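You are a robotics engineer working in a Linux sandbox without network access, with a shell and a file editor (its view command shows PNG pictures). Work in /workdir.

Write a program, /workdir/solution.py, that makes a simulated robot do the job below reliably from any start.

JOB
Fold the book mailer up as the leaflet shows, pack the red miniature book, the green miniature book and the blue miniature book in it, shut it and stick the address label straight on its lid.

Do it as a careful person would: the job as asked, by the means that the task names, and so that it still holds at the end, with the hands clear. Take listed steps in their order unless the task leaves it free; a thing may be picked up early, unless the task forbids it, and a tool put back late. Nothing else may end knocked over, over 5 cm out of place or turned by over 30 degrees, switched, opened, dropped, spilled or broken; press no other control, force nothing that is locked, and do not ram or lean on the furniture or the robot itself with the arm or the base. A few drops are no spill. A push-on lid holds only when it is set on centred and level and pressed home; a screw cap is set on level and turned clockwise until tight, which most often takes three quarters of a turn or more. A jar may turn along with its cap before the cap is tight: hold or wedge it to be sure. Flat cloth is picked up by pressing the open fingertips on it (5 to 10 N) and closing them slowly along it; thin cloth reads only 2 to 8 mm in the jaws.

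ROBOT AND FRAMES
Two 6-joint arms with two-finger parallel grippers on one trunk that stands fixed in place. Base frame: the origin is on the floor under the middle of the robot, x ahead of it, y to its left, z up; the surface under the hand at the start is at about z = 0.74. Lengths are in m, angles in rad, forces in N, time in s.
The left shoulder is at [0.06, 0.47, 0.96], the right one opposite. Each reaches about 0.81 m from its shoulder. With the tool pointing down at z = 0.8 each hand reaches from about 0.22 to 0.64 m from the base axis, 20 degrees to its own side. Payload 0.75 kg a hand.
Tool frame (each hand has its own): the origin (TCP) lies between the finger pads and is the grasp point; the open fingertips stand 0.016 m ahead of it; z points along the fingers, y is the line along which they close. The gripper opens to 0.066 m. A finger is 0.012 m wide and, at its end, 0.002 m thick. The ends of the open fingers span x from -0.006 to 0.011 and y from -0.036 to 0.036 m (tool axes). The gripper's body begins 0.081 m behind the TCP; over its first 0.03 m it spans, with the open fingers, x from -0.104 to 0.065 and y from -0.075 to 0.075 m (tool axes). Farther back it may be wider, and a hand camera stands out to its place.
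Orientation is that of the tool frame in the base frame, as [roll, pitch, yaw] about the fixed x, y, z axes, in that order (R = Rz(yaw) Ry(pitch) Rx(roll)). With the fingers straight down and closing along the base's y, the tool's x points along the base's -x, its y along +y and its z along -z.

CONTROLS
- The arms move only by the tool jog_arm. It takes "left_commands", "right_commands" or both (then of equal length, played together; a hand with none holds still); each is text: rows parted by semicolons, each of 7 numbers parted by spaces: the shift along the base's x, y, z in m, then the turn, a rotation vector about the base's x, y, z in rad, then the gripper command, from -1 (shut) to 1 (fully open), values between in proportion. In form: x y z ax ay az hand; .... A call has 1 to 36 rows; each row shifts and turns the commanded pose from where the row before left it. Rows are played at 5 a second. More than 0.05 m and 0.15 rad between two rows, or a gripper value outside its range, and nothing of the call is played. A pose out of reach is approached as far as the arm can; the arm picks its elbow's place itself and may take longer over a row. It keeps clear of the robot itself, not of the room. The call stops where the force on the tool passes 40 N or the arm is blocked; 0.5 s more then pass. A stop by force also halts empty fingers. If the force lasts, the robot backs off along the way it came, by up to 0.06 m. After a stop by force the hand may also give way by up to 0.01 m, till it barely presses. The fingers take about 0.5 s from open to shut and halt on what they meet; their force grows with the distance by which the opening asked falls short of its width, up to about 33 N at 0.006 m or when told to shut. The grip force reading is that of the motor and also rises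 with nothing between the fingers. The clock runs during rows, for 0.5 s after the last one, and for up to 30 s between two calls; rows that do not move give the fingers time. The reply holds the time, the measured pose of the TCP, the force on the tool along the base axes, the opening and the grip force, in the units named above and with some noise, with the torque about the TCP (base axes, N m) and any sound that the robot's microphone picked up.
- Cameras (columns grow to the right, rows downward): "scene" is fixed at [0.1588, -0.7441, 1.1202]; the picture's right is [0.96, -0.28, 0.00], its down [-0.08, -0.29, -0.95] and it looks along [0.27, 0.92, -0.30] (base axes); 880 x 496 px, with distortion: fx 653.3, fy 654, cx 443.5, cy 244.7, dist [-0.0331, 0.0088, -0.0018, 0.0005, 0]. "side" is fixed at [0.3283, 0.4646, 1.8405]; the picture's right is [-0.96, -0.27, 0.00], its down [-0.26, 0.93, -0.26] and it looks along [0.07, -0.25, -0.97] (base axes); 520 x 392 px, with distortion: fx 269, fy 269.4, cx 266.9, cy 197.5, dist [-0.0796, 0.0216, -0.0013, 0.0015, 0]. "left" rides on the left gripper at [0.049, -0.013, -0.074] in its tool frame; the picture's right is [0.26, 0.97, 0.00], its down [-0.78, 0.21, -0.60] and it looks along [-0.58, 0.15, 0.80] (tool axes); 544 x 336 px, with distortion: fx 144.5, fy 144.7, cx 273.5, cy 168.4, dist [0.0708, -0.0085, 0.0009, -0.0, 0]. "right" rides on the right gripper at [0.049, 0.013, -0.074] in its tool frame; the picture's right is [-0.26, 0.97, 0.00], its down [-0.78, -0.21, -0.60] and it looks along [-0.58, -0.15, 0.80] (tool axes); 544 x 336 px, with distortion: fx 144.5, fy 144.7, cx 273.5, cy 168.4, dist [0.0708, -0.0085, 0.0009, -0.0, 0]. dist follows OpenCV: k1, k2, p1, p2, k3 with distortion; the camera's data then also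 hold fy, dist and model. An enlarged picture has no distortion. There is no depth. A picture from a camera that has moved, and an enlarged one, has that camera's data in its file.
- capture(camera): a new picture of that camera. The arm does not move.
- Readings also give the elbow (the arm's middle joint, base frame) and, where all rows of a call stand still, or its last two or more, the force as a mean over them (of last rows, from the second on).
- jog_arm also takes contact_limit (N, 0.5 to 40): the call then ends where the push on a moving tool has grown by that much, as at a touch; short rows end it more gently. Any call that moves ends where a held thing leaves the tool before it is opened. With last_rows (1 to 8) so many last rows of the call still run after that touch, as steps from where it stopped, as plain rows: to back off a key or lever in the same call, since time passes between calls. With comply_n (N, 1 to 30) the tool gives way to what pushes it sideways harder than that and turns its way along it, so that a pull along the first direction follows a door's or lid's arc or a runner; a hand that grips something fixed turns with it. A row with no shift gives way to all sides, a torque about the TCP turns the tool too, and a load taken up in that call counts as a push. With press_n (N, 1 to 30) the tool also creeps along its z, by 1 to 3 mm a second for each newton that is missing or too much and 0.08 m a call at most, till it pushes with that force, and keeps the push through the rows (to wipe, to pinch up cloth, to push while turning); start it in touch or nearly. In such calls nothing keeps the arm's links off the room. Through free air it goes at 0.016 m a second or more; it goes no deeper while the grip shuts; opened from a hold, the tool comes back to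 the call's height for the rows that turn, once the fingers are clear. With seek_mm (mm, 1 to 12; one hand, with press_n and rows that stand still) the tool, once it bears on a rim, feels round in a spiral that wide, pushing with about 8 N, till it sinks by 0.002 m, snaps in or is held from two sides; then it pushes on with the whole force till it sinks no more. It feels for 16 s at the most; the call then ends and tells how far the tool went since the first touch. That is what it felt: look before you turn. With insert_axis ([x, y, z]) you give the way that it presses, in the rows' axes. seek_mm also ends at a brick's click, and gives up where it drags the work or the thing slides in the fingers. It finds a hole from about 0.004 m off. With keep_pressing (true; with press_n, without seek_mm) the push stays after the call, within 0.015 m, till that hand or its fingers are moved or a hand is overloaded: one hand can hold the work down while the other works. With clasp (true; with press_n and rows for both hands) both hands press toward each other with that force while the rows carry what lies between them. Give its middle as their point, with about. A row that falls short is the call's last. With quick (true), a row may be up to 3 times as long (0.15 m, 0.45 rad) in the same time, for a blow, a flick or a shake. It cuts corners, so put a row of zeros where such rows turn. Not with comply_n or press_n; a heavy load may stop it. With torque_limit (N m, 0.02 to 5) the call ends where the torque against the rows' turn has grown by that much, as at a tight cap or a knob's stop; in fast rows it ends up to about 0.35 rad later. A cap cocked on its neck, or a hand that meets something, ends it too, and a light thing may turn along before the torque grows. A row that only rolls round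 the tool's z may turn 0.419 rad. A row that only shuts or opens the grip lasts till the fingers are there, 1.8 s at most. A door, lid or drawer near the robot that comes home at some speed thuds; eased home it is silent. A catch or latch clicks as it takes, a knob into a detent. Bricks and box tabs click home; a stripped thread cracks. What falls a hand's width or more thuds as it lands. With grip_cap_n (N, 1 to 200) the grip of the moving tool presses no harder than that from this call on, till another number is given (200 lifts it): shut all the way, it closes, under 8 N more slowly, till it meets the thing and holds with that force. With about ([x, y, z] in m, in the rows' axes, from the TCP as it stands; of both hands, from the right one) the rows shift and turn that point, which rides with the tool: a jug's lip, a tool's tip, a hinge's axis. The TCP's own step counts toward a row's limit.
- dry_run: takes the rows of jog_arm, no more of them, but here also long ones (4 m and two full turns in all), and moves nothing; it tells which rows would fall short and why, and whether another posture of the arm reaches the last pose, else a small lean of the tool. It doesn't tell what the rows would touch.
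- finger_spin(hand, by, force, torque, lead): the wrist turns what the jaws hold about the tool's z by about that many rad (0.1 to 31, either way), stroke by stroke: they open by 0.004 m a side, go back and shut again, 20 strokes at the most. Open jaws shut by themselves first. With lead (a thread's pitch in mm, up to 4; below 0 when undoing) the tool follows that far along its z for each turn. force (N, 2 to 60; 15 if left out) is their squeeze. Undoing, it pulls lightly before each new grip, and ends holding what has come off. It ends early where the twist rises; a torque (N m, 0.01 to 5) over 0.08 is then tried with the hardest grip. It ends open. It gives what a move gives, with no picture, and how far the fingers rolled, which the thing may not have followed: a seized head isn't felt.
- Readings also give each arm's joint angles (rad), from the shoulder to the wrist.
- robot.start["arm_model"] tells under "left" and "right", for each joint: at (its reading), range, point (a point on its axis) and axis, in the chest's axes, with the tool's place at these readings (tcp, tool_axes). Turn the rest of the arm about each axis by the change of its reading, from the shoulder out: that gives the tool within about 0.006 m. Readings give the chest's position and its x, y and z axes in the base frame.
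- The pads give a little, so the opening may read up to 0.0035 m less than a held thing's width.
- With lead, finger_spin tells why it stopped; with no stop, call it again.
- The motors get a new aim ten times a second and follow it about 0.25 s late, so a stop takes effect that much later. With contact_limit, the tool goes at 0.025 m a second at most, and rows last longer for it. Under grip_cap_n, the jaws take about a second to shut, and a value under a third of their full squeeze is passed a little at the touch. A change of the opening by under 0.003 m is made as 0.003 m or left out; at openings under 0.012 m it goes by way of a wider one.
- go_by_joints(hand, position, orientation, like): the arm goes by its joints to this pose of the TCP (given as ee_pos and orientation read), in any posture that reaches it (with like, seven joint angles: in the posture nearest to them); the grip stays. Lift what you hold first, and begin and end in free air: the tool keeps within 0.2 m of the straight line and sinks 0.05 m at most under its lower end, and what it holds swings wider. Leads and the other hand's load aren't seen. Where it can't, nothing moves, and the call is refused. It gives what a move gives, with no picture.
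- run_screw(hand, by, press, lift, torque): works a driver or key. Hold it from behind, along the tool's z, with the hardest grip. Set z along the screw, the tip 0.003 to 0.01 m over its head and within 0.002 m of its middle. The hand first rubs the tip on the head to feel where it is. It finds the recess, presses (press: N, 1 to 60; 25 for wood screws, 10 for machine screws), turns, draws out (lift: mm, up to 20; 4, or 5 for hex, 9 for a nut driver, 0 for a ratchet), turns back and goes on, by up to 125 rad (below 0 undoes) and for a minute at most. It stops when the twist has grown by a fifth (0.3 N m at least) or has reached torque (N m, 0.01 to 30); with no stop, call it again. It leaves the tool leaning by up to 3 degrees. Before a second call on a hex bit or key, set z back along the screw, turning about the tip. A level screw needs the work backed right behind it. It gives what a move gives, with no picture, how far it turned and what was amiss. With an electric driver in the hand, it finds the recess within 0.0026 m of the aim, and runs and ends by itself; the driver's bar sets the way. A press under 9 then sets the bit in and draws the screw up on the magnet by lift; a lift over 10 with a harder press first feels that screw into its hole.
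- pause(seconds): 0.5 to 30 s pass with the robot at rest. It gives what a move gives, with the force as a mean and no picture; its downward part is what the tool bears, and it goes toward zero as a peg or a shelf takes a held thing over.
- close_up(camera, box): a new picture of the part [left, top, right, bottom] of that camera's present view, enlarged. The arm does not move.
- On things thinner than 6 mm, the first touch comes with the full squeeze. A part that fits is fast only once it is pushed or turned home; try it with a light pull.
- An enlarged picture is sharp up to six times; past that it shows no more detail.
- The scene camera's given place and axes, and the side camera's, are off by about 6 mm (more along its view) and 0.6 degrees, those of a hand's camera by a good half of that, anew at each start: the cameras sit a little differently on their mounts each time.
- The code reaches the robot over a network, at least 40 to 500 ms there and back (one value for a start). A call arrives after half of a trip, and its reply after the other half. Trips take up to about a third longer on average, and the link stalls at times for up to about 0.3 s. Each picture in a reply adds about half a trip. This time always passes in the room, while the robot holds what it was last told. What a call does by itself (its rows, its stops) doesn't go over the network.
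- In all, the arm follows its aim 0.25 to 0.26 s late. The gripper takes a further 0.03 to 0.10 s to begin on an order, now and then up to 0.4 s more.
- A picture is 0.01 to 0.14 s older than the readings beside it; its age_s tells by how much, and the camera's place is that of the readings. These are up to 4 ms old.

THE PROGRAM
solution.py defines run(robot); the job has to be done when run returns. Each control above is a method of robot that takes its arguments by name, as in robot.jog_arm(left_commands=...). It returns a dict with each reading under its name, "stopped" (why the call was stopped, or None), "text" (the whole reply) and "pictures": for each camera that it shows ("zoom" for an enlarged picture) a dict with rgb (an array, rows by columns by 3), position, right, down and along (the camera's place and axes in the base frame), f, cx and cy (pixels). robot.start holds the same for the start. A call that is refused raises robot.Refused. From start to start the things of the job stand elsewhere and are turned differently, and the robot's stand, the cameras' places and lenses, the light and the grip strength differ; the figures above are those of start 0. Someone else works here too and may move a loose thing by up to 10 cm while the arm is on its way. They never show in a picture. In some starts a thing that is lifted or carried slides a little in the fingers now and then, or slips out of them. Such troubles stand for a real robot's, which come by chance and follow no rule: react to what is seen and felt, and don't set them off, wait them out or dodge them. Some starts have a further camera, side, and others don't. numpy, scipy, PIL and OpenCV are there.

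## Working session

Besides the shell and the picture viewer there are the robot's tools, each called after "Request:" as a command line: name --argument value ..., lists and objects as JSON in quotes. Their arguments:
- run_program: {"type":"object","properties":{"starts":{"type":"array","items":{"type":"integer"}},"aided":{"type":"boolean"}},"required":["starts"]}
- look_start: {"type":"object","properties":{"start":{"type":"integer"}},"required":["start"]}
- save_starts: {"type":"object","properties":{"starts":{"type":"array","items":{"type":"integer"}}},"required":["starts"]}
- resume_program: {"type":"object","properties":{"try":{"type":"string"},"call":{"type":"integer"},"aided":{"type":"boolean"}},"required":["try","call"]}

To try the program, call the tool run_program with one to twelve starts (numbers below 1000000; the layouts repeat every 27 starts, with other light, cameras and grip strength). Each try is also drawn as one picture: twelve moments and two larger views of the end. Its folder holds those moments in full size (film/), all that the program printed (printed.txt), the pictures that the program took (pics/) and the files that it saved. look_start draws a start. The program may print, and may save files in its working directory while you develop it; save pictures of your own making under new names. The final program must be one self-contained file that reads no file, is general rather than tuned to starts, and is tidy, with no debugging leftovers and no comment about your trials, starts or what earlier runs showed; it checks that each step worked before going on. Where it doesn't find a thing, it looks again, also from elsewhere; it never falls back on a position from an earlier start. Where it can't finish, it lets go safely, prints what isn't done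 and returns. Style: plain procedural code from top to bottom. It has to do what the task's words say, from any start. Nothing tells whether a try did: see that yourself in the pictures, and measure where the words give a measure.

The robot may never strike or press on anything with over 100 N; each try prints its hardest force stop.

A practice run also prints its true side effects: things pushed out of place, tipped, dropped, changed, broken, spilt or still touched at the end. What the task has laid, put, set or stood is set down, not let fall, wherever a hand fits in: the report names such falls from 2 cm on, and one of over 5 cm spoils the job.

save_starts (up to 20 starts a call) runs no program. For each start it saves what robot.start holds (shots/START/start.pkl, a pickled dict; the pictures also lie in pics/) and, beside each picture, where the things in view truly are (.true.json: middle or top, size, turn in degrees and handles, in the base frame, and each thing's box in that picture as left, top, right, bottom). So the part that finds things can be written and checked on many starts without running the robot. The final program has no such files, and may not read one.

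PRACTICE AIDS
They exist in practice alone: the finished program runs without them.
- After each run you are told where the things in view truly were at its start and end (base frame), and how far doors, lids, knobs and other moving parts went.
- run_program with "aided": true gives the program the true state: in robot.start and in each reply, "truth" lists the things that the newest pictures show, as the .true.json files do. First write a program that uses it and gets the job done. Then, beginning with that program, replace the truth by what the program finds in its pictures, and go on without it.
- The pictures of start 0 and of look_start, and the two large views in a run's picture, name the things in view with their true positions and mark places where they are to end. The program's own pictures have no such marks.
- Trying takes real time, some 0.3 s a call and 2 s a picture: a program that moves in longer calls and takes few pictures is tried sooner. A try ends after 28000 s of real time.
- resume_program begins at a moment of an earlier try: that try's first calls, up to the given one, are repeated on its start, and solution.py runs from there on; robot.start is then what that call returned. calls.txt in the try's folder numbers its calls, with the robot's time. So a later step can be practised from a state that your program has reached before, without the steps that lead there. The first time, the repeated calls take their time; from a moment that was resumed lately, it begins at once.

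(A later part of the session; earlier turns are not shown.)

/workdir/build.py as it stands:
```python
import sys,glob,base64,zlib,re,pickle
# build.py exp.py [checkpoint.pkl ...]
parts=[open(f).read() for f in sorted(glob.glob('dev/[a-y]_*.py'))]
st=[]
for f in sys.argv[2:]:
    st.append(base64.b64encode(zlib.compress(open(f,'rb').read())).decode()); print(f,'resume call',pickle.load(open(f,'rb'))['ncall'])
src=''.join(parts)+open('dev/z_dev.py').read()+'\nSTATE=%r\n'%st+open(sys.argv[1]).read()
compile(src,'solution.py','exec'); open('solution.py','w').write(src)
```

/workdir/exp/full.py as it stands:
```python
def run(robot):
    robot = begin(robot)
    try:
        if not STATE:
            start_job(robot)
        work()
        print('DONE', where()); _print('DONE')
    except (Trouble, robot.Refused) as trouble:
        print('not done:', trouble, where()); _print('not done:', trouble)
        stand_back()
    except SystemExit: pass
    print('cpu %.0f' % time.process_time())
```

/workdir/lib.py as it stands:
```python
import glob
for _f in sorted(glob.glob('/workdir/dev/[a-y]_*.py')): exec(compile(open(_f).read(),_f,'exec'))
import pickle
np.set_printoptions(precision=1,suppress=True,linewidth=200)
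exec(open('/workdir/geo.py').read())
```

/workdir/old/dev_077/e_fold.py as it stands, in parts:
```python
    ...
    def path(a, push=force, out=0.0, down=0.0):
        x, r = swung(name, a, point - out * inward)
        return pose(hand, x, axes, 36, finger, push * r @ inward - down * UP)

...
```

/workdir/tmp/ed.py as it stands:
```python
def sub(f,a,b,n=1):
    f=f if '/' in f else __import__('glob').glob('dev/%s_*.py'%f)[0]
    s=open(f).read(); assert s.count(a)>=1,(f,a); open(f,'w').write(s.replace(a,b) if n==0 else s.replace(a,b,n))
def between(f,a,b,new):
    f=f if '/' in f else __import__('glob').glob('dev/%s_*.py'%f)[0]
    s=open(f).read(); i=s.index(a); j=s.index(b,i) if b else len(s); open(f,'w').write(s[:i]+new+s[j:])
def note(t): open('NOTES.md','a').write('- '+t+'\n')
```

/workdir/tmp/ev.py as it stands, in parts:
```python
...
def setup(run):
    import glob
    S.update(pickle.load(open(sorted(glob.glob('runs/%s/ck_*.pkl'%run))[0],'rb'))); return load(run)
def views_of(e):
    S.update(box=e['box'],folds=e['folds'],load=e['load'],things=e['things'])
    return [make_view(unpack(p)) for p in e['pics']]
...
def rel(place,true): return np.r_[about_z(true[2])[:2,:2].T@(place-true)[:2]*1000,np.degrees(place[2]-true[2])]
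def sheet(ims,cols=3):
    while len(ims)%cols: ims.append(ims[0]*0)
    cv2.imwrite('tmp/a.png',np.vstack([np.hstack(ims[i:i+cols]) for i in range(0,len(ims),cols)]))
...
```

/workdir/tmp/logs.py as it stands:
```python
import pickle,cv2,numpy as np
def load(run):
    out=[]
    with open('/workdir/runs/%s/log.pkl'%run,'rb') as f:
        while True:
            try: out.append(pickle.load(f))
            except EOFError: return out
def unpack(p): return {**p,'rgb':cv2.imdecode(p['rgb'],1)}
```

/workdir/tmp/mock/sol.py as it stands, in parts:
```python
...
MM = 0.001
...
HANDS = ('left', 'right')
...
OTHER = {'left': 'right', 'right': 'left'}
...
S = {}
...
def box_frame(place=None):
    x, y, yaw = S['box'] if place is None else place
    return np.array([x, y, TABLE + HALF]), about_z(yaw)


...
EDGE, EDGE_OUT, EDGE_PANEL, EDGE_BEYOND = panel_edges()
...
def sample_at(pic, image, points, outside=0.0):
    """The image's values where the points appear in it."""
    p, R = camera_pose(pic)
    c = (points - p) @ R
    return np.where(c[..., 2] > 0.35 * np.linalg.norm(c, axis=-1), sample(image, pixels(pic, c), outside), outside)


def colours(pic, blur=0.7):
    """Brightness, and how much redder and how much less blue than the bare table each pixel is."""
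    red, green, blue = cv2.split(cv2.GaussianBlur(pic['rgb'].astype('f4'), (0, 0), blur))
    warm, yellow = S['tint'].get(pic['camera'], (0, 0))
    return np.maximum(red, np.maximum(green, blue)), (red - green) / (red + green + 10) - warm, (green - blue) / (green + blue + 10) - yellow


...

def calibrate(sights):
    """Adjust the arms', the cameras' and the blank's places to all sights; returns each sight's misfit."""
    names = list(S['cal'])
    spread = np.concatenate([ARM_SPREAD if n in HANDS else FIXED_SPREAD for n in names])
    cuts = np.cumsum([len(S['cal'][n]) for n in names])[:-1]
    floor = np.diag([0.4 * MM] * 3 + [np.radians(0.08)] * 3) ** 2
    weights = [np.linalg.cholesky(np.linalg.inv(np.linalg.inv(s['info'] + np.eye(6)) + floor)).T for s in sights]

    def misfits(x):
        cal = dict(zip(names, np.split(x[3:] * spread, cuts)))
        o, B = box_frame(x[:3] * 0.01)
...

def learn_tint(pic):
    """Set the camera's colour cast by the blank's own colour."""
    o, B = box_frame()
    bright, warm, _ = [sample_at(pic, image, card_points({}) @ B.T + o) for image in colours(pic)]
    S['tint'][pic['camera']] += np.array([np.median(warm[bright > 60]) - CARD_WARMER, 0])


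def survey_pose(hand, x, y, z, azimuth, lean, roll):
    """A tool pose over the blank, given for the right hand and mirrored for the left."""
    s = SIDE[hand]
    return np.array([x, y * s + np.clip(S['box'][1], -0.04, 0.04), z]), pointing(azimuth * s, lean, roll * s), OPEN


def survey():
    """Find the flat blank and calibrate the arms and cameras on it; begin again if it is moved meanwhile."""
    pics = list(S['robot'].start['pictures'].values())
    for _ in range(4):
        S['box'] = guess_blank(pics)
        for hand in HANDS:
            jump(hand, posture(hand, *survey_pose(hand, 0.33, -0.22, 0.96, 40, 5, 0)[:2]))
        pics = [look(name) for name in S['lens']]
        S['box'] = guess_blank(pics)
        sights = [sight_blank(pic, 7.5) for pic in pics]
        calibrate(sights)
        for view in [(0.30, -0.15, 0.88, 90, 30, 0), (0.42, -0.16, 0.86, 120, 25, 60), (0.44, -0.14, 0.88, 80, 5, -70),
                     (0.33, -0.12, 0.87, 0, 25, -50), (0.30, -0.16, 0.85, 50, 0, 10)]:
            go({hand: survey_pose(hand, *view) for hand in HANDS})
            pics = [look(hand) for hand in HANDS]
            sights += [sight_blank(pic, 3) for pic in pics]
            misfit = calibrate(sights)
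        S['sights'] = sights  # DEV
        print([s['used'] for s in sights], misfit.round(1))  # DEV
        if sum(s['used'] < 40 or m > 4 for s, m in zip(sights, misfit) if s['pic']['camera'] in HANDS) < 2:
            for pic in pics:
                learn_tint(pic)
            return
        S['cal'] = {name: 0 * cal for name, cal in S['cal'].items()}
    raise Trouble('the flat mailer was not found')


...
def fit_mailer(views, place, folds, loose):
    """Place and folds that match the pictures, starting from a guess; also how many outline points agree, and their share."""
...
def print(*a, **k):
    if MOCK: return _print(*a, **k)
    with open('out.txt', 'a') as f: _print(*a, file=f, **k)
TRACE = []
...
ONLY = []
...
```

```bash
cd /workdir && python3 - <<'E'
import sys; sys.path.insert(0,'tmp')
from logs import *
for i,e in enumerate(load('094_start36')):
    if e['kind']=='locate' and e['call']>190: print(i,e['call'],e['caller'][-30:])
E
python3 tmp/ev.py 094_start36 24 27
```

```text
23 195 raise_front/crease_back
24 202 ing/carry/steady_front/confirm
25 208 fold_ear/bring
26 214 look_afresh
27 221 fold_ear/steady_front/confirm
28 227 look_afresh
29 233 fold_ear/steady_front/confirm
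30 239 look_afresh
31 243 fold_ear/steady_front/confirm
32 249 look_afresh
24 bring/carry/steady_front/c g [-1  0  0] e [-4.   0.4  0.6] 104 0.44 L-4 0s
27 fold_ear/steady_front/c    g [-1  1  0] e [-3.2  1.6 -0.3] 58 0.19  0s
```

View /workdir/tmp/a.png

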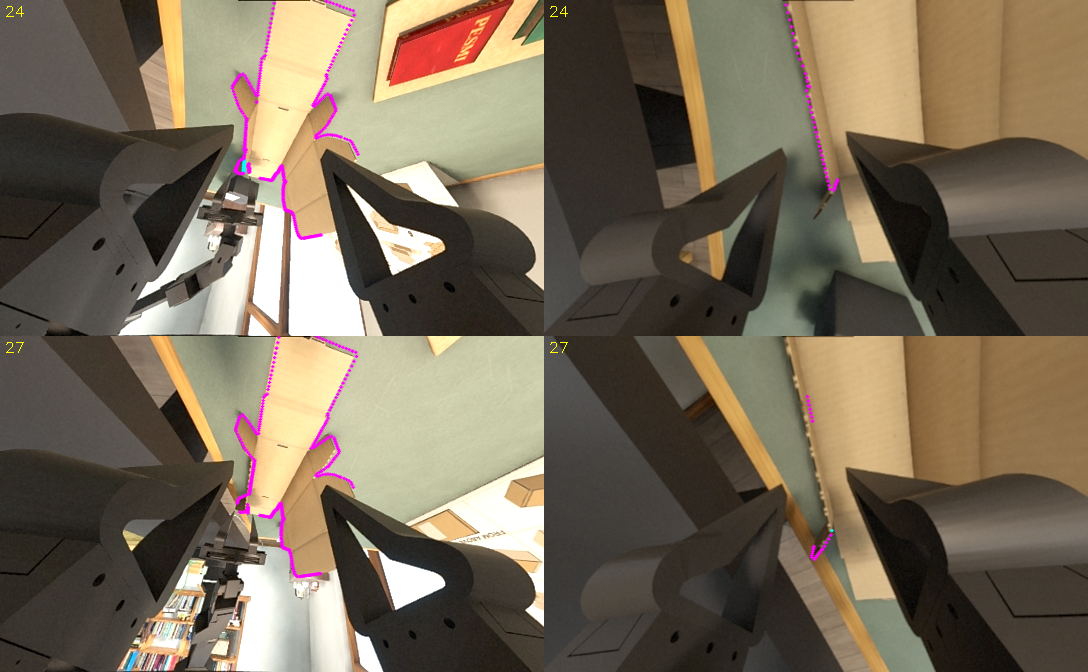

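```bash
cd /workdir && cat > tmp/t.py <<'E'
src=open('tmp/ev.py').read().split("if __name__")[0]; exec(src)
L=setup('094_start36'); print(S['tint'])
ims=[]
for i in (27,1):
    e=L[i] if i>1 else [x for x in L if x['kind']=='locate'][0]; v=views_of(e)[0]; pic=v['pic']
    b,w,y=colours(pic)
    ims+=[pic['rgb'][...,::-1], cv2.cvtColor(((pic['card']+1)*127).astype('u1'),cv2.COLOR_GRAY2BGR), cv2.cvtColor(np.clip(w*800+100,0,255).astype('u1'),cv2.COLOR_GRAY2BGR)]
    if i==27:
        for name,xy in dict(card=(300,40),card2=(290,110),lid=(305,190),table=(420,60),table2=(240,40),table3=(350,150)).items():
            print(name,pic['rgb'][xy[1],xy[0]],np.round([w[xy[1],xy[0]]*100,y[xy[1],xy[0]]*100],1))
sheet([cv2.resize(x,(544,336)) for x in ims],3)
E
python3 tmp/t.py
```

```text
{'scene': array([-0. ,  0.1], dtype=float32), 'right': array([-0. ,  0.1], dtype=float32), 'left': array([-0.1,  0.1], dtype=float32), 'side': array([-0. ,  0.1], dtype=float32)}
card [255 210 132] [15.5  9.3]
card2 [253 207 131] [15.2  8.6]
lid [158 115  67] [20.9 12.4]
table [175 175 136] [ 5.7 -0.8]
table2 [107 110  84] [ 4.6 -0.1]
table3 [144 129  87] [11.3  5.3]
```

View /workdir/tmp/a.png

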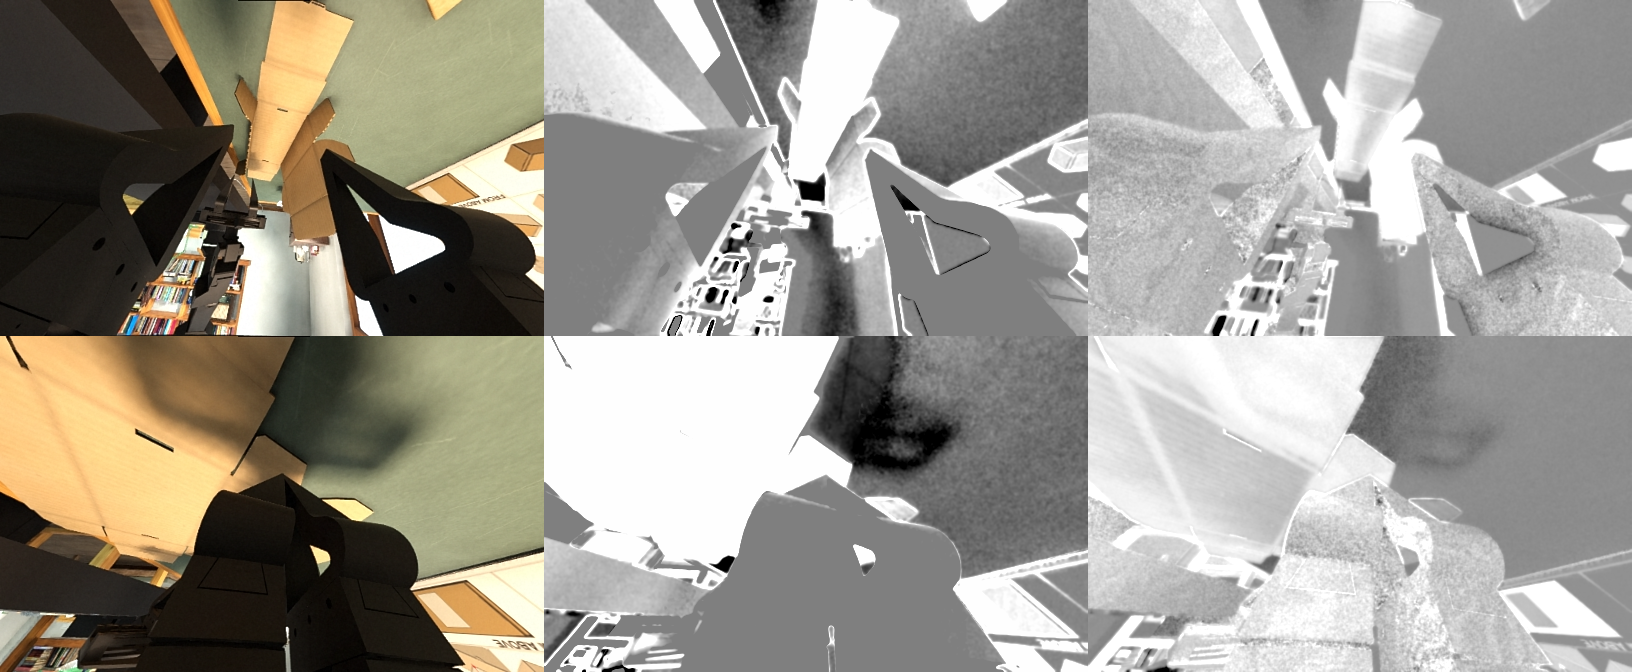

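```bash
cd /workdir && python3 - <<'E'
exec(open('tmp/ed.py').read())
between('f','def learn_tint','def survey_pose','''def learn_tints(sights):
    """Set each camera's colour cast by the colour of the table beside the blank."""
    o, B = box_frame()
    pairs = np.stack([EDGE + out * MM * EDGE_OUT for out in (-10, 14)])[:, EDGE_BEYOND < 0] @ B.T + o
    for name in S['tint']:
        pics = [sight['pic'] for sight in sights if sight['pic']['camera'] == name]
        bright, warm, yellow = np.concatenate([[sample_at(pic, image, pairs) for image in colours(pic)] for pic in pics], -1)
        bare = (bright > 50).all(0) & (warm[0] > warm[1] + 0.04)
        if bare.sum() > 20:
            S['tint'][name] += [np.median(warm[1, bare]), np.median(yellow[1, bare])]


''')
sub('f',"""        calibrate(sights)
        for view""","""        calibrate(sights)
        learn_tints(sights)
        for view""")
sub('f',"""            for pic in pics:
                learn_tint(pic)
            return
""","""            return learn_tints(sights)
""")
E
cat > tmp/t.py <<'E'
src=open('tmp/ev.py').read().split("if __name__")[0]; exec(src)
np.set_printoptions(precision=3)
for n in (28,31,32,33,36,39,48,52):
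    L=setup('094_start%d'%n); old={k:v.copy() for k,v in S['tint'].items()}
    E=[x for x in L if x['kind']=='locate' and max([abs(v) for v in x['folds'].values()]+[0])<12][:3]
    S['box']=E[0]['box']; S['folds']={}
    S['tint']={k:v for k,v in S['tint'].items() if k in HANDS}
    learn_tints([dict(pic=unpack(p)) for p in E[0]['pics']])
    print(n,*[(h,old[h].round(3).tolist(),(S['tint'][h]-old[h]).astype(float).round(3).tolist()) for h in HANDS])
    if n==36:
        for i in (24,25,26,27):
            e=L[i]; fit=fit_mailer(views_of(e),e['box'],e['folds'],e['loose']); print(fit[2:],rel(fit[0],e['true'][0]))
E
python3 tmp/t.py | sed 's/\([0-9]\.[0-9]\{3\}\)[0-9]*/\1/g'
```

```text
28 ('left', [-0.007, 0.119], [-0.006, -0.014]) ('right', [-0.002, 0.119], [-0.003, 0.011])
31 ('left', [-0.039, 0.092], [-0.018, 0.002]) ('right', [-0.0, 0.131], [-0.013, -0.012])
32 ('left', [-0.009, 0.094], [-0.009, -0.009]) ('right', [-0.001, 0.092], [-0.011, 0.002])
33 ('left', [0.001, 0.122], [-0.012, -0.011]) ('right', [-0.001, 0.079], [-0.015, 0.033])
36 ('left', [-0.057, 0.128], [0.03, -0.022]) ('right', [-0.007, 0.111], [-0.017, -0.008])
(244, np.float64(0.767)) [0.996 0.107 0.064]
(190, np.float64(0.727)) [-0.852  0.29  -0.036]
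(334, np.float64(0.629)) [-0.693  0.164 -0.087]
(181, np.float64(0.523)) [ 0.598 -0.005  0.085]
39 ('left', [-0.001, 0.128], [-0.013, -0.0]) ('right', [-0.013, 0.115], [-0.019, 0.012])
48 ('left', [0.057, 0.146], [-0.028, 0.016]) ('right', [0.082, 0.151], [-0.03, 0.022])
52 ('left', [-0.001, 0.118], [-0.012, -0.004]) ('right', [0.007, 0.119], [-0.017, -0.008])
```

```bash
cd /workdir && for n in 48 39; do sed -n '/>> pack the blue/,$p' runs/094_start$n/out.txt | cut -c1-175 | head -52; echo; done
```

```text
>> pack the blue book [477, 767s] 390,88,-90 B88 F90 LW-4 RW-13
   plan pack_stances left 49 None
   grip 53.1
   grip 52.9
    ~ 493 pack_book/lay_book m[0,0,0] n75 s0.61  | e[-5,1,0] LW=-11(+6)
    ~ 503 pack_book/look_in m[-1,0,0] n122 s0.65  | e[-5,1,0] 
   book blue [-7.7  6.1  0.1] [[61, 9, 10, 3], [-67, 8, 10, -1], [-7, 1, 10, 0]]
>> fold the left wing in [504, 812s] 390,90,-90 B89 F90 LW-4 RW-13
   plan wing_stances left 28 None
    ~ 510 fold_wing/steady_front/c m[0,-2,0] n105 s0.59  | e[-4,-1,0] 
    ~ 517 fold_wing/pinch_flap/c m[14,0,-1] n44 s0.43  | e[9,1,-2] 
    ~ 526 fold_wing m[-13,-2,2] n169 s0.48 LW98 L2 | e[-4,-1,0] 
>> fold the right wing in [526, 857s] 386,89,-90 B88 F90 LW98 RW-13
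   plan wing_stances right 34 None
    ~ 531 fold_wing/steady_front/c m[-2,-1,0] n81 s0.53  | e[-6,-2,0] 
    ~ 539 fold_wing/pinch_flap/c m[-14,4,1] n62 s0.66  | e[-19,1,1] 
    ~ 548 fold_wing m[15,-3,-1] n162 s0.46 RW84 L3 | e[-4,-2,0] RW=91(-7)
>> shut the lid [548, 898s] 386,89,-90 B89 F89 LW98 RW84
   plan lid_stances left 24 None
    ~ 554 close_lid/set_wing/c m[1,1,0] n155 s0.58  | e[-4,-1,0] RW=91(-7)
    ~ 565 close_lid/press_wall/c m[-2,-1,0] n121 s0.46  | e[2,-1,-2] RW=82(+8)
   on wall [98.5 -5.  66.7]
    ~ 575 close_lid/crease_tuck/c m[-4,0,0] n51 s0.38  | e[-1,-1,-1] RW=82(+8)
    ~ 581 close_lid/crease_tuck m[-5,1,-1] n86 s0.32 T44 L-3 | e[-6,0,-2] T=50(-6) RW=82(+8)
    ~ 587 close_lid/set_wing/c m[1,1,1] n83 s0.35  | e[-5,1,-1] RW=82(+8)
    ~ 598 close_lid/shut_lid/c m[-10,3,1] n52 s0.29 L-3 | e[-15,4,0] LW=82(+8) RW=82(+8)
   corner [-0.   2.2 13. ]
trying to shut the lid: the fingers do not get round the tuck
    ~ 610 look_afresh m[15,-6,0] n123 s0.48 tilt1 L-2 T57 LW84 RW82 | e[0,-2,0] 
>> shut the lid #2 [610, 1015s] 386,93,-89 B93 F89 LW84 RW82 T57
   plan lid_stances left 23 None
    ~ 616 close_lid/set_wing/c m[1,1,0] n134 s0.70  | e[1,-1,0] 
    ~ 627 close_lid/press_wall/c m[0,1,0] n81 s0.42  | e[1,-1,0] 
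   on wall [96.9 -5.  66.2]
    ~ 638 close_lid/set_wing/c m[-3,1,0] n126 s0.59  | e[-2,0,-1] 
    ~ 649 close_lid/shut_lid/c m[-15,-1,0] n53 s0.31 L-1 | e[-17,0,-1] 
   corner [-0.9  1.7  8. ]
   lid pressed [ 21.6 -13.   76.5]
    ~ 665 close_lid m[20,7,0] n260 s0.91 L48 T64 | e[0,0,0] 
>> open the half-shut lid again [665, 1113s] 394,90,-90 B92 F89 LW90 L48 RW89 T64
   plan reopen_stances right -3 [440.  60. -55.]
    ~ 672 reopen_lid/bring/slide/c m[0,0,0] n57 s0.79  | e[0,0,0] 
trying to open the half-shut lid again: the right hand cannot reach [ 0.5 -0.   0.8]
    ~ 683 look_afresh m[1,-1,0] n275 s0.84 tilt1 L48 T64 LW87 RW90 | e[1,-1,0] 
>> open the half-shut lid again #2 [683, 1144s] 394,89,-90 B91 F89 LW87 L48 RW90 T64
   plan reopen_stances right -3 [430.  70. -55.]
    ~ 688 reopen_lid/bring/slide/c m[-1,1,0] n57 s0.79  | e[0,0,0] 
trying to open the half-shut lid again: the right hand cannot reach [ 0.5 -0.   0.8]
    ~ 699 look_afresh m[1,0,0] n286 s0.84 tilt0 L48 T64 LW87 RW90 | e[1,0,0] 
>> open the half-shut lid again #3 [699, 1173s] 394,89,-90 B91 F89 LW87 L48 RW90 T64
   plan reopen_stances right -3 [440.  60. -55.]
    ~ 706 reopen_lid/bring/slide/c m[-1,1,0] n57 s0.80  | e[0,0,0] 

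>> pack the blue book [400, 664s] 430,49,-89 B88 F89 LW-38 L5 RW-17
   plan pack_stances left 38 None
   grip 53.1
   grip 53.1
    ~ 413 pack_book/lay_book m[0,-1,0] n144 s0.56  | e[-1,-1,0] LW=-11(-27)
    ~ 423 pack_book/look_in m[0,0,0] n225 s0.59  | e[-1,0,0] 
   book blue [-1.5  3.7 -0.1] [[59, 5, 10, 1], [-63, 2, 10, -1], [-2, 2, 10, 0]]
>> fold the left wing in [424, 706s] 430,49,-89 B87 F90 LW-38 L5 RW-17
   plan wing_stances left 40 None
    ~ 431 fold_wing/steady_front/c m[1,0,0] n178 s0.60  | e[0,-1,0] 
    ~ 439 fold_wing/pinch_flap/c m[1,-1,-1] n89 s0.86  | e[1,-1,0] LW=-11(-26)
    ~ 448 fold_wing m[-2,0,0] n384 s0.62 LW103 L2 | e[0,-1,0] 
>> fold the right wing in [448, 758s] 428,49,-89 B90 F89 LW103 RW-18
   plan wing_stances right 47 None
    ~ 454 fold_wing/steady_front/c m[0,0,0] n158 s0.61  | e[0,-1,0] 
    ~ 462 fold_wing/pinch_flap/c m[0,1,0] n61 s0.64  | e[0,-1,0] 
    ~ 471 fold_wing m[1,0,0] n400 s0.62 RW109 L2 | e[0,-1,0] RW=101(+8)
>> shut the lid [471, 806s] 430,49,-89 B91 F89 LW103 RW109
   plan lid_stances left 21 [410.  60. -90.]
    ~ 477 ing/carry/steady_front/c m[0,0,0] n208 s0.78  | e[0,-1,0] RW=101(+8)
    ~ 483 close_lid/bring m[6,4,0] n135 s0.66 tilt-0 | e[1,1,0] 
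   plan lid_stances left 14 None
    ~ 490 close_lid/set_wing/c m[0,-1,0] n301 s0.70  | e[1,0,0] RW=101(+9)
    ~ 500 close_lid/press_wall/c m[-1,0,0] n319 s0.67  | e[0,0,0] 
   on wall [98.3 -4.9 64.4]
    ~ 511 close_lid/crease_tuck/c m[-1,2,0] n82 s0.34  | e[0,1,0] 
    ~ 517 close_lid/crease_tuck m[0,-1,-1] n212 s0.51 T67 L-2 | e[0,-1,-1] T=51(+16)
    ~ 523 close_lid/set_wing/c m[0,0,0] n128 s0.52  | e[1,-1,0] 
    ~ 534 close_lid/shut_lid/c m[0,0,0] n79 s0.44 L-1 | e[0,-1,-1] T=51(+16)
   corner [-0.2  3.   9.6]
trying to shut the lid: the fingers do not get round the tuck
    ~ 546 look_afresh m[0,-1,1] n355 s0.63 tilt1 L1 T60 LW88 RW85 | e[0,-3,0] 
>> shut the lid #2 [546, 939s] 413,55,-91 B91 F91 LW88 RW85 T60
   plan lid_stances left 14 None
    ~ 552 close_lid/set_wing/c m[1,2,0] n273 s0.71  | e[1,-1,0] 
    ~ 563 close_lid/press_wall/c m[-1,0,0] n319 s0.69  | e[0,-1,0] 
   on wall [98.8 -5.  64.1]
    ~ 572 close_lid/set_wing/c m[0,2,0] n95 s0.47  | e[0,0,0] 
    ~ 584 close_lid/shut_lid/c m[0,-1,-1] n77 s0.45 L-0 | e[0,-1,-1] 
   corner [-0.3  0.7  8.2]
   lid pressed [ 23.1 -15.2  68.2]
    ~ 600 close_lid m[0,6,-1] n282 s0.82 L52 T49 | e[0,-2,0] 
>> open the half-shut lid again [600, 1025s] 421,55,-93 B91 F89 LW90 L52 RW89 T49
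   plan reopen_stances right -18 [420. 110. -90.]
    ~ 607 reopen_lid/bring/slide/c m[0,1,0] n15 s0.41  | e[0,-1,0] 
    ~ 612 reopen_lid/bring m[-3,5,3] n26 s0.60 tilt2 | e[-1,-1,1] 
   plan reopen_stances right -20 [390. 110. -90.]
    ~ 619 reopen_lid/bring/slide/c m[1,0,0] n22 s0.56  | e[0,-1,1] 
    ~ 624 reopen_lid/bring m[-6,14,5] n44 s0.51 tilt1 | e[0,0,0] 
   plan reopen_stances right -18 [390. 110. -90.]
    ~ 631 reopen_lid/bring/slide/c m[0,-1,0] n18 s0.45  | e[0,-1,0] 
    ~ 636 reopen_lid/bring m[2,1,0] n18 s0.45 tilt1 | e[0,-1,0] 
```

```bash
cd /workdir && for n in 28 32 33 52; do echo "== $n"; grep -E '#[2-4]|trying|STOP|corner|lid pressed|on wall|stroke|label|tight|>> press|>> open' runs/094_start$n/out.txt | cut -c1-175; done
```

```text
== 28
   STOP 144 bear_down:1458 stopped in row 3 (left hand): th {'left': 4} ('l', [86, -11, 68], [-3.6, 0.9, 0.4], [30, 27, 112, 67, 36, -146])
   STOP 145 bear_down:1458 stopped in row 6 (left hand): th {'left': 7} ('l', [86, -8, 69], [-1.0, -0.4, 1.0], [29, 27, 112, 69, 35, -149])
   STOP 146 bear_down:1458 stopped in row 6 (left hand): th {'left': 8} ('l', [85, -7, 69], [-1.0, 1.2, 1.5], [29, 27, 113, 71, 35, -151])
   STOP 147 bear_down:1458 stopped in row 7 (left hand): th {'left': 9} ('l', [85, -4, 69], [0.0, -0.3, 1.5], [29, 27, 113, 73, 34, -153])
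   STOP 148 bear_down:1458 stopped in row 7 (left hand): th {'left': 10} ('l', [85, -3, 69], [-0.2, -0.5, 0.6], [29, 27, 113, 74, 34, -155])
   STOP 149 bear_down:1458 stopped in row 7 (left hand): th {'left': 10} ('l', [87, -2, 69], [0.0, -1.0, 0.0], [29, 27, 113, 74, 33, -156])
   STOP 150 bear_down:1458 stopped in row 7 (left hand): th {'left': 10} ('l', [87, -3, 69], [-0.7, 0.0, 1.6], [29, 27, 113, 74, 34, -156])
trying to bend the left wing back: the wing is not between the fingers
>> bend the left wing back #2 [226, 405s] 386,58,-91 B86 F124 LBE-27 RBE-24 RW-14
trying to bend the left wing back: the front wall is not between the fingers
>> bend the left wing back #3 [238, 434s] 363,58,-94 B82 F79 LBE-27 LFE-32 RBE-25 RFE-29 RW-15
   stroke 8
   stroke 8
   on wall [99.  -4.7 64.5]
   corner [-0.8  1.2  6.2]
   lid pressed [ 22.9 -19.7  62.5]
>> stick the label on [622, 1147s] 356,112,-89 B91 F89 LW90 L86 RW87 T96
   plan label_stances right 14 None
   label grip 176 -0.21
    ~ 638 stick_label/lay_label/c m[1,1,0] n188 s0.62  | e[2,-1,0] L=91(-6) T=88(+8)
   label seen [6.2 2.1 0.5]
    label [ 7.   0.8 97. ] -0.3 21
   label held (np.float64(175.47700484825762), array([ 19.3, -37.1]))
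    ~ 656 stick_label/label_on_lid m[-2,-1,0] n355 s0.81  | e[0,-1,0] T=88(+8)
   label seen [ 8.  -1.8 -1.7]
    label [ 7.6 -2.6 64. ] -2.4 3
    ~ 669 stick_label/label_on_lid m[0,0,0] n358 s0.82  | e[0,-2,0] T=88(+8)
   label seen [ 7.8 -1.6 -2. ]
    label [ 7.5 -2.4 64. ] -2.4 3
    ~ 674 stick_label m[0,0,0] n411 s0.74 L86 | e[0,-2,0] 
== 32
   stroke 8
   stroke 8
   on wall [99.4 -5.6 64.7]
   corner [-1.5  1.5  8. ]
   lid pressed [ 22.  -19.2  62.3]
>> stick the label on [555, 967s] 374,92,-92 B91 F88 LW90 L85 RW89 T90
   plan label_stances right 22 None
   label grip 176 -0.21
    ~ 569 stick_label/lay_label/c m[0,0,0] n177 s0.76  | e[0,0,0] L=91(-6)
   label seen [ 5.8  2.6 -0.1]
    label [ 7.2  1.  95. ] -0.7 21
   label held (np.float64(176.12927522677822), array([ 20. , -36.2]))
   tight route right -0.09019082949898986 [ -5.8 137.6]
    ~ 589 stick_label/label_on_lid m[0,-1,0] n454 s0.89  | e[0,-1,0] 
   label seen [ 7.2 -1.4 -2. ]
    label [ 7.5 -2.3 64. ] -2.5 3
    ~ 602 stick_label/label_on_lid m[0,0,0] n455 s0.88  | e[0,-1,0] 
   label seen [ 7.  -1.3 -2.3]
    label [ 7.4 -2.2 64. ] -2.5 3
    ~ 607 stick_label m[1,0,0] n463 s0.85 L86 | e[1,-1,0] 
== 33
   stroke 8
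   stroke 8
   STOP 352 take_book:1838 stopped in row 2 (left hand): th {'left': 2} ('l', [448, -146, 13], [2.8, -0.7, 6.7], [-15, 17, 138, -4, 40, -9])
   on wall [100.1  -5.1  65.6]
trying to shut the lid: the tuck has not folded
>> shut the lid #2 [531, 862s] 395,83,-92 B90 F89 LW89 RW89 T100
   on wall [99.1 -5.5 65.9]
   corner [-1.2 -0.5  1.4]
   lid pressed [ 26.4 -27.4  47.3]
>> shut the lid #3 [579, 944s] 398,82,-94 B89 F89 LW90 L-10 RW88 T90
   on wall [100.1  -5.7  65.8]
   corner [0.5 3.3 8.1]
   lid pressed [ 20.5 -19.6  62. ]
>> stick the label on [631, 1028s] 398,82,-94 B91 F90 LW90 L85 RW89 T90
   plan label_stances right 21 [400.  90. -90.]
    ~ 638 tick_label/bring/slide/c m[0,1,0] n186 s0.83  | e[1,0,0] LT=90(-14) RT=94(-14)
    ~ 643 stick_label/bring m[-4,4,0] n192 s0.86 tilt-1 | e[-1,1,0] LT=90(-15) RT=94(-14)
   plan label_stances right 24 None
   label grip 176 -0.21
    ~ 659 stick_label/lay_label/c m[3,0,0] n181 s0.71  | e[2,1,0] L=92(-8) RT=94(-14)
   label seen [6.3 3.4 0.8]
    label [ 6.7  1.7 95. ] 0.8 21
   label held (np.float64(175.2272678857784), array([ 18.8, -38. ]))
    ~ 676 stick_label/label_on_lid m[1,0,1] n425 s0.91  | e[1,1,0] L=92(-7) LT=90(-15) RT=94(-14)
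   label seen [ 6.5 -2.5 -2.4]
    label [ 6.  -3.2 64. ] -2.8 3
    ~ 689 stick_label/label_on_lid m[0,-1,0] n450 s0.92  | e[1,1,0] L=92(-7) LT=90(-16) RT=94(-15)
   label seen [ 6.7 -2.2 -2.6]
    label [ 6.3 -3.6 64. ] -2.8 3
    ~ 694 stick_label m[0,-1,0] n512 s0.85 L85 | e[1,0,0] LT=90(-16) RT=94(-15)
== 52
   stroke 8
   stroke 8
>> roll the right wall in #2 [323, 667s] 387,90,-91 B88 F90 LW-34 RBE90 RFE90 RI24 RO97 RT39 RW-12
   stroke 8
   stroke 12
   stroke 16
   stroke 16
   on wall [98.8 -6.  64.5]
   corner [0.2 3.9 9.8]
trying to shut the lid: the fingers do not get round the tuck
>> shut the lid #2 [575, 1176s] 390,85,-93 B92 F88 LW88 RW86 T61
   on wall [99.9 -5.4 64.2]
   corner [0.6 3.  7.9]
   lid pressed [ 23.3 -18.   62.6]
>> stick the label on [629, 1286s] 392,85,-94 B91 F88 LW90 L85 RW88 T96
   plan label_stances right 28 None
   label grip 179 -0.59
    ~ 645 stick_label/lay_label/c m[0,0,0] n188 s0.77  | e[0,-1,0] T=88(+8)
   label seen [ 9.1  0.3 -0.8]
    label [10.5 -1.1 94. ] -1.4 22
   label held (np.float64(179.7799609372205), array([ 18.3, -36.6]))
    ~ 665 stick_label/label_on_lid m[2,-1,1] n308 s0.86  | e[0,-1,0] L=92(-6) T=88(+8)
   label seen [ 9.8 -1.1 -0.2]
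    label [ 9.9 -2.1 64. ] 0.0 3
    ~ 678 stick_label/label_on_lid m[0,-1,0] n304 s0.85  | e[1,-2,0] L=92(-6) T=88(+8)
   label seen [ 9.1 -1.   0.1]
    label [ 9.7 -2.3 64. ] 0.1 3
    ~ 683 stick_label m[0,1,0] n334 s0.80 L85 | e[0,-1,0] 
```

```bash
cd /workdir && ls runs/094_start39/ | tr '\n' ' '; ls runs/094_start39/film; sed -n '584,600p' runs/094_start39/calls.txt | tr '\n' ';'
```

```text
calls.txt ck_033.pkl ck_082.pkl ck_158.pkl ck_179.pkl ck_196.pkl ck_208.pkl ck_219.pkl ck_246.pkl ck_269.pkl ck_281.pkl ck_292.pkl ck_322.pkl ck_364.pkl ck_400.pkl ck_424.pkl ck_448.pkl ck_471.pkl ck_546.pkl ck_600.pkl ck_649.pkl ck_667.pkl ck_685.pkl film film.png log.pkl out.txt pics printed.txt solution.py 00_0s.png
01_38s.png
02_74s.png
03_134s.png
04_196s.png
05_289s.png
06_401s.png
07_558s.png
08_730s.png
09_906s.png
10_1061s.png
11_1192s.png
584 999.0 s capture;585 1002.4 s jog_arm;586 1004.2 s jog_arm;587 1006.5 s jog_arm;588 1007.5 s jog_arm;589 1009.3 s jog_arm;590 1011.7 s jog_arm;591 1013.0 s jog_arm;592 1014.2 s jog_arm;593 1015.8 s jog_arm;594 1016.9 s jog_arm;595 1018.9 s jog_arm;596 1021.4 s jog_arm;597 1022.2 s go_by_joints;598 1025.9 s jog_arm;599 1026.0 s close_up;600 1026.2 s close_up;
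```

```bash
cd /workdir && python3 - <<'E'
exec(open('tmp/ed.py').read())
note('learn_tints from table beside the blank (start 36 had tint off by .05)')
E
cat exp/full.py > exp/t.py; cat >> exp/t.py <<'E'
ONLY[:]=['lid','tuck','left wing','right wing','front','back']
_shut=shut_lid
def shut_lid(hand):
    TRACE[:]=['side','scene',OTHER[hand]]
    _shut(hand)
    TRACE[:]=[]
STOP=lambda name,n: name!='shut the lid' or n>1
E
python3 build.py exp/t.py runs/094_start39/ck_546.pkl; sed -n '/>> shut the lid #2/,$p' runs/094_start39/out.txt | grep plan | head -1; python3 - <<'E'
import json,glob
print(sorted(glob.glob('/workdir/runs/094_start39/pics/*.png'))[-3:])
E
```

```text
runs/094_start39/ck_546.pkl resume call 546
   plan lid_stances left 14 None
['/workdir/runs/094_start39/pics/748_right.png', '/workdir/runs/094_start39/pics/759_zoom.png', '/workdir/runs/094_start39/pics/760_zoom.png']
```

Request:
resume_program --try "094_start39" --call 546 --aided true

```text
start 39: the program ran to its end; ended at 1034 s after 93 calls; force stops 0; side effects: none; picture: runs/095_start39/film.png
truly, at the start (base frame, m): book mailer middle [0.306, -0.029, 0.741], turned -104.0 degrees; miniature book middle [0.358, 0.368, 0.76], turned -66.0 degrees; book mailer inside top [0.31, -0.029, 0.743], turned -104.0 degrees; miniature book middle [0.454, 0.417, 0.76], turned -63.0 degrees; miniature book middle [0.549, 0.467, 0.76], turned -60.0 degrees; address label middle [0.257, -0.362, 0.815], turned -73.0 degrees; book mailer back wall middle [0.387, -0.049, 0.741], turned to -0.0 degrees (shut 90.0, open 0.0); book mailer left back ear middle [0.415, 0.071, 0.741], turned to 0.0 degrees (shut 90.0, open 0.0); book mailer left outer wall middle [0.339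, 0.103, 0.741], turned to -0.0 degrees (shut 90.0, open 0.0); book mailer front wall middle [0.226, -0.009, 0.741], turned to 0.0 degrees (shut 90.0, open 0.0); book board middle [0.454, 0.417, 0.746], turned -63.0 degrees; book mailer lid middle [0.466, -0.068, 0.741], turned to -0.0 degrees (shut 90.0, open 0.0); book mailer left wall top middle [0.347, 0.136, 0.741], turned to -0.0 degrees (shut 90.0, open 0.0); book mailer left front ear middle [0.257, 0.11, 0.741], turned to -0.0 degrees (shut 90.0, open 0.0); book mailer left lid wing middle [0.494, 0.043, 0.741], turned to 0.0 degrees (shut 90.0, open 0.0); book mailer right back ear middle [0.356, -0.167, 0.741], turned to 0.0 degrees (shut 90.0, open 0.0)
truly, at the end (base frame, m): book mailer middle [0.415, 0.058, 0.741], turned -91.0 degrees; miniature book middle [0.419, -0.002, 0.751], turned 89.0 degrees; book mailer inside top [0.419, 0.058, 0.743], turned -91.0 degrees; miniature book middle [0.419, 0.12, 0.751], turned 87.0 degrees; miniature book middle [0.418, 0.059, 0.751], turned 88.0 degrees; address label middle [0.257, -0.362, 0.815], turned -73.0 degrees; book mailer left wall top middle [0.417, 0.158, 0.804], turned to 94.5 degrees (shut 90.0, open 0.0); book mailer right wall top middle [0.413, -0.042, 0.805], turned to 87.1 degrees (shut 90.0, open 0.0); book mailer left outer wall middle [0.418, 0.161, 0.773], turned to 89.6 degrees (shut 90.0, open 0.0); book mailer left lid wing middle [0.419, 0.15, 0.779], turned to 89.1 degrees (shut 90.0, open 0.0); book mailer right outer wall middle [0.413, -0.046, 0.773], turned to 89.6 degrees (shut 90.0, open 0.0); book mailer right lid wing middle [0.414, -0.035, 0.779], turned to 89.2 degrees (shut 90.0, open 0.0); book mailer left inner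 wall middle [0.417, 0.154, 0.773], turned to 84.9 degrees (shut 90.0, open 0.0); book mailer right inner wall middle [0.413, -0.039, 0.774], turned to 92.3 degrees (shut 90.0, open 0.0); book mailer left back ear middle [0.446, 0.157, 0.771], turned to 89.5 degrees (shut 90.0, open 0.0); book mailer lid middle [0.415, 0.058, 0.802], turned to 91.5 degrees (shut 90.0, open 0.0)
truly, parts that move: book mailer back wall turns from 90 (shut) to 0 (open) degrees: -0 at the start, -0 to 91.2 on the way, 91.2 at the end; book mailer left back ear turns from 90 (shut) to 0 (open) degrees: 0 at the start, -55.5 to 172 on the way, 89.5 at the end; book mailer left outer wall turns from 90 (shut) to 0 (open) degrees: -0 at the start, -0 to 90.7 on the way, 89.6 at the end; book mailer front wall turns from 90 (shut) to 0 (open) degrees: 0 at the start, 0 to 160.7 on the way, 89.2 at the end; book mailer lid turns from 90 (shut) to 0 (open) degrees: -0 at the start, -11.4 to 91.5 on the way, 91.5 at the end; book mailer left wall top turns from 90 (shut) to 0 (open) degrees: -0 at the start, -0.4 to 98.4 on the way, 94.5 at the end; book mailer left front ear turns from 90 (shut) to 0 (open) degrees: -0 at the start, -76.7 to 172 on the way, 89.5 at the end; book mailer left lid wing turns from 90 (shut) to 0 (open) degrees: 0 at the start, -15.7 to 172 on the way, 89.1 at the end
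```

```bash
cd /workdir && cut -c1-170 runs/095_start39/out.txt; ls runs/095_start39/pics | tr '\n' ' '; sed -n '/>> shut the lid #2/,$p' runs/094_start39/out.txt | grep -c .
```

```text
>> shut the lid [546, 940s] 413,55,-91 B91 F91 LW88 RW85 T60
   plan lid_stances left 14 None
    ~ 552 close_lid/set_wing/c m[1,1,0] n304 s0.72  | e[1,-1,0] 
    ~ 563 close_lid/press_wall/c m[-1,0,0] n344 s0.70  | e[1,-1,0] 
   on wall [98.5 -5.1 64.3]
    ~ 573 close_lid/set_wing/c m[-1,1,0] n118 s0.54  | e[0,-1,-1] 
  579 shut_lid:2060 box -0,1,1 B91 F90 LW90 RW86 T59 | l [23, 56, 211] g23.2 F[-15, 18, 3]
  583 shut_lid:2060 box -0,1,1 B91 F90 LW90 RW86 T59 | l [22, 55, 208] g23.2 F[4, -5, 0]
  587 shut_lid:2060 box -0,1,1 B91 F90 LW90 RW86 T59 | l [23, 55, 209] g23.2 F[4, -5, -2]
  591 shut_lid:2060 box -0,1,1 B91 F90 LW90 RW86 T59 | l [24, 56, 209] g23.2 F[8, -11, -4]
    ~ 596 _lid/shut_lid/shut_lid/c m[0,0,0] n92 s0.48 L1 | e[0,0,-1] 
  597 shut_lid:2063 box -0,0,1 B90 F90 LW89 RW86 T108 | l [19, 42, 155] g45.1 F[-1, 1, 8]
  601 shut_lid:2064 box -0,0,1 B90 F90 LW89 L7 RW86 T110 | l [19, 26, 152] g29.8 F[-10, 12, 5]
   corner [-1.3  2.   8.8]
  605 shut_lid:2069 box -0,0,1 B91 F90 LW89 L37 RW89 T107 | l [17, -11, 128] g25.4 F[-7, 7, 5]
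  609 shut_lid:2069 box -1,1,1 B91 F90 LW89 L49 RW89 T122 | l [16, -21, 112] g27.8 F[-11, 7, 0]
  613 shut_lid:2070 box -1,1,1 B91 F91 LW89 L69 RW89 T111 | l [13, -28, 82] g32.3 F[-2, -1, 7]
  617 shut_lid:2070 box -1,1,1 B91 F91 LW89 L76 RW89 T105 | l [14, -30, 73] g34.7 F[0, -3, 7]
  621 shut_lid:2071 box -1,1,1 B91 F90 LW89 L74 RW89 T102 | l [17, -39, 79] g54.4 F[5, -5, -2]
  625 press_lid:2051 box -1,1,1 B91 F89 LW89 L87 RW89 T93 | l [20, -49, 65] g65.9 F[-2, 4, 6]
  629 press_lid:2052 box -1,1,1 B91 F89 LW89 L92 RW89 T88 | l [21, -52, 59] g65.9 F[2, 1, 14]
   lid pressed [ 22.  -18.7  62.4]
    ~ 639 close_lid m[0,0,1] n438 s0.78 L86 T90 | e[1,-1,0] 
>> stick the label on [639, 1034s] 416,54,-91 B92 F88 LW90 L86 RW89 T90
cpu 6
600_zoom.json 600_zoom.png 605_zoom.json 605_zoom.png 606_zoom.json 606_zoom.png 617_zoom.json 617_zoom.png 618_right.json 618_right.png 627_zoom.json 627_zoom.png 628_right.json 628_right.png 635_side.json 635_side.png 636_scene.json 636_scene.png 637_right.json 637_right.png 639_side.json 639_side.png 640_scene.json 640_scene.png 641_right.json 641_right.png 643_side.json 643_side.png 644_scene.json 644_scene.png 645_right.json 645_right.png 647_side.json 647_side.png 648_scene.json 648_scene.png 649_right.json 649_right.png 650_zoom.json 650_zoom.png 651_right.json 651_right.png 653_side.json 653_side.png 654_scene.json 654_scene.png 655_right.json 655_right.png 657_side.json 657_side.png 658_scene.json 658_scene.png 659_right.json 659_right.png 661_side.json 661_side.png 662_scene.json 662_scene.png 663_right.json 663_right.png 665_side.json 665_side.png 666_scene.json 666_scene.png 667_right.json 667_right.png 669_side.json 669_side.png 670_scene.json 670_scene.png 671_right.json 671_right.png 673_side.json 673_side.png 674_scene.json 674_scene.png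 675_right.json 675_right.png 677_side.json 677_side.png 678_scene.json 678_scene.png 679_right.json 679_right.png 681_side.json 681_side.png 682_scene.json 682_scene.png 683_right.json 683_right.png 685_side.json 685_side.png 686_scene.json 686_scene.png 687_right.json 687_right.png 693_zoom.json 693_zoom.png 694_zoom.json 694_zoom.png 41
```

```bash
cd /workdir && python3 - <<'E'
import cv2,numpy as np
ims=[]
for n in (654,658,662,666,670,674,678,682):
    a=cv2.imread('runs/095_start39/pics/%d_scene.png'%n); ims.append(a)
cv2.imwrite('tmp/b.png',ims[0])
c=[cv2.resize(np.clip(a[130:340,370:580].astype(float)**.7*5.5,0,255).astype('u1'),(400,400),interpolation=cv2.INTER_CUBIC) for a in ims]
cv2.imwrite('tmp/a.png',np.vstack([np.hstack(c[:4]),np.hstack(c[4:])]))
E
```

```text
(no output)
```

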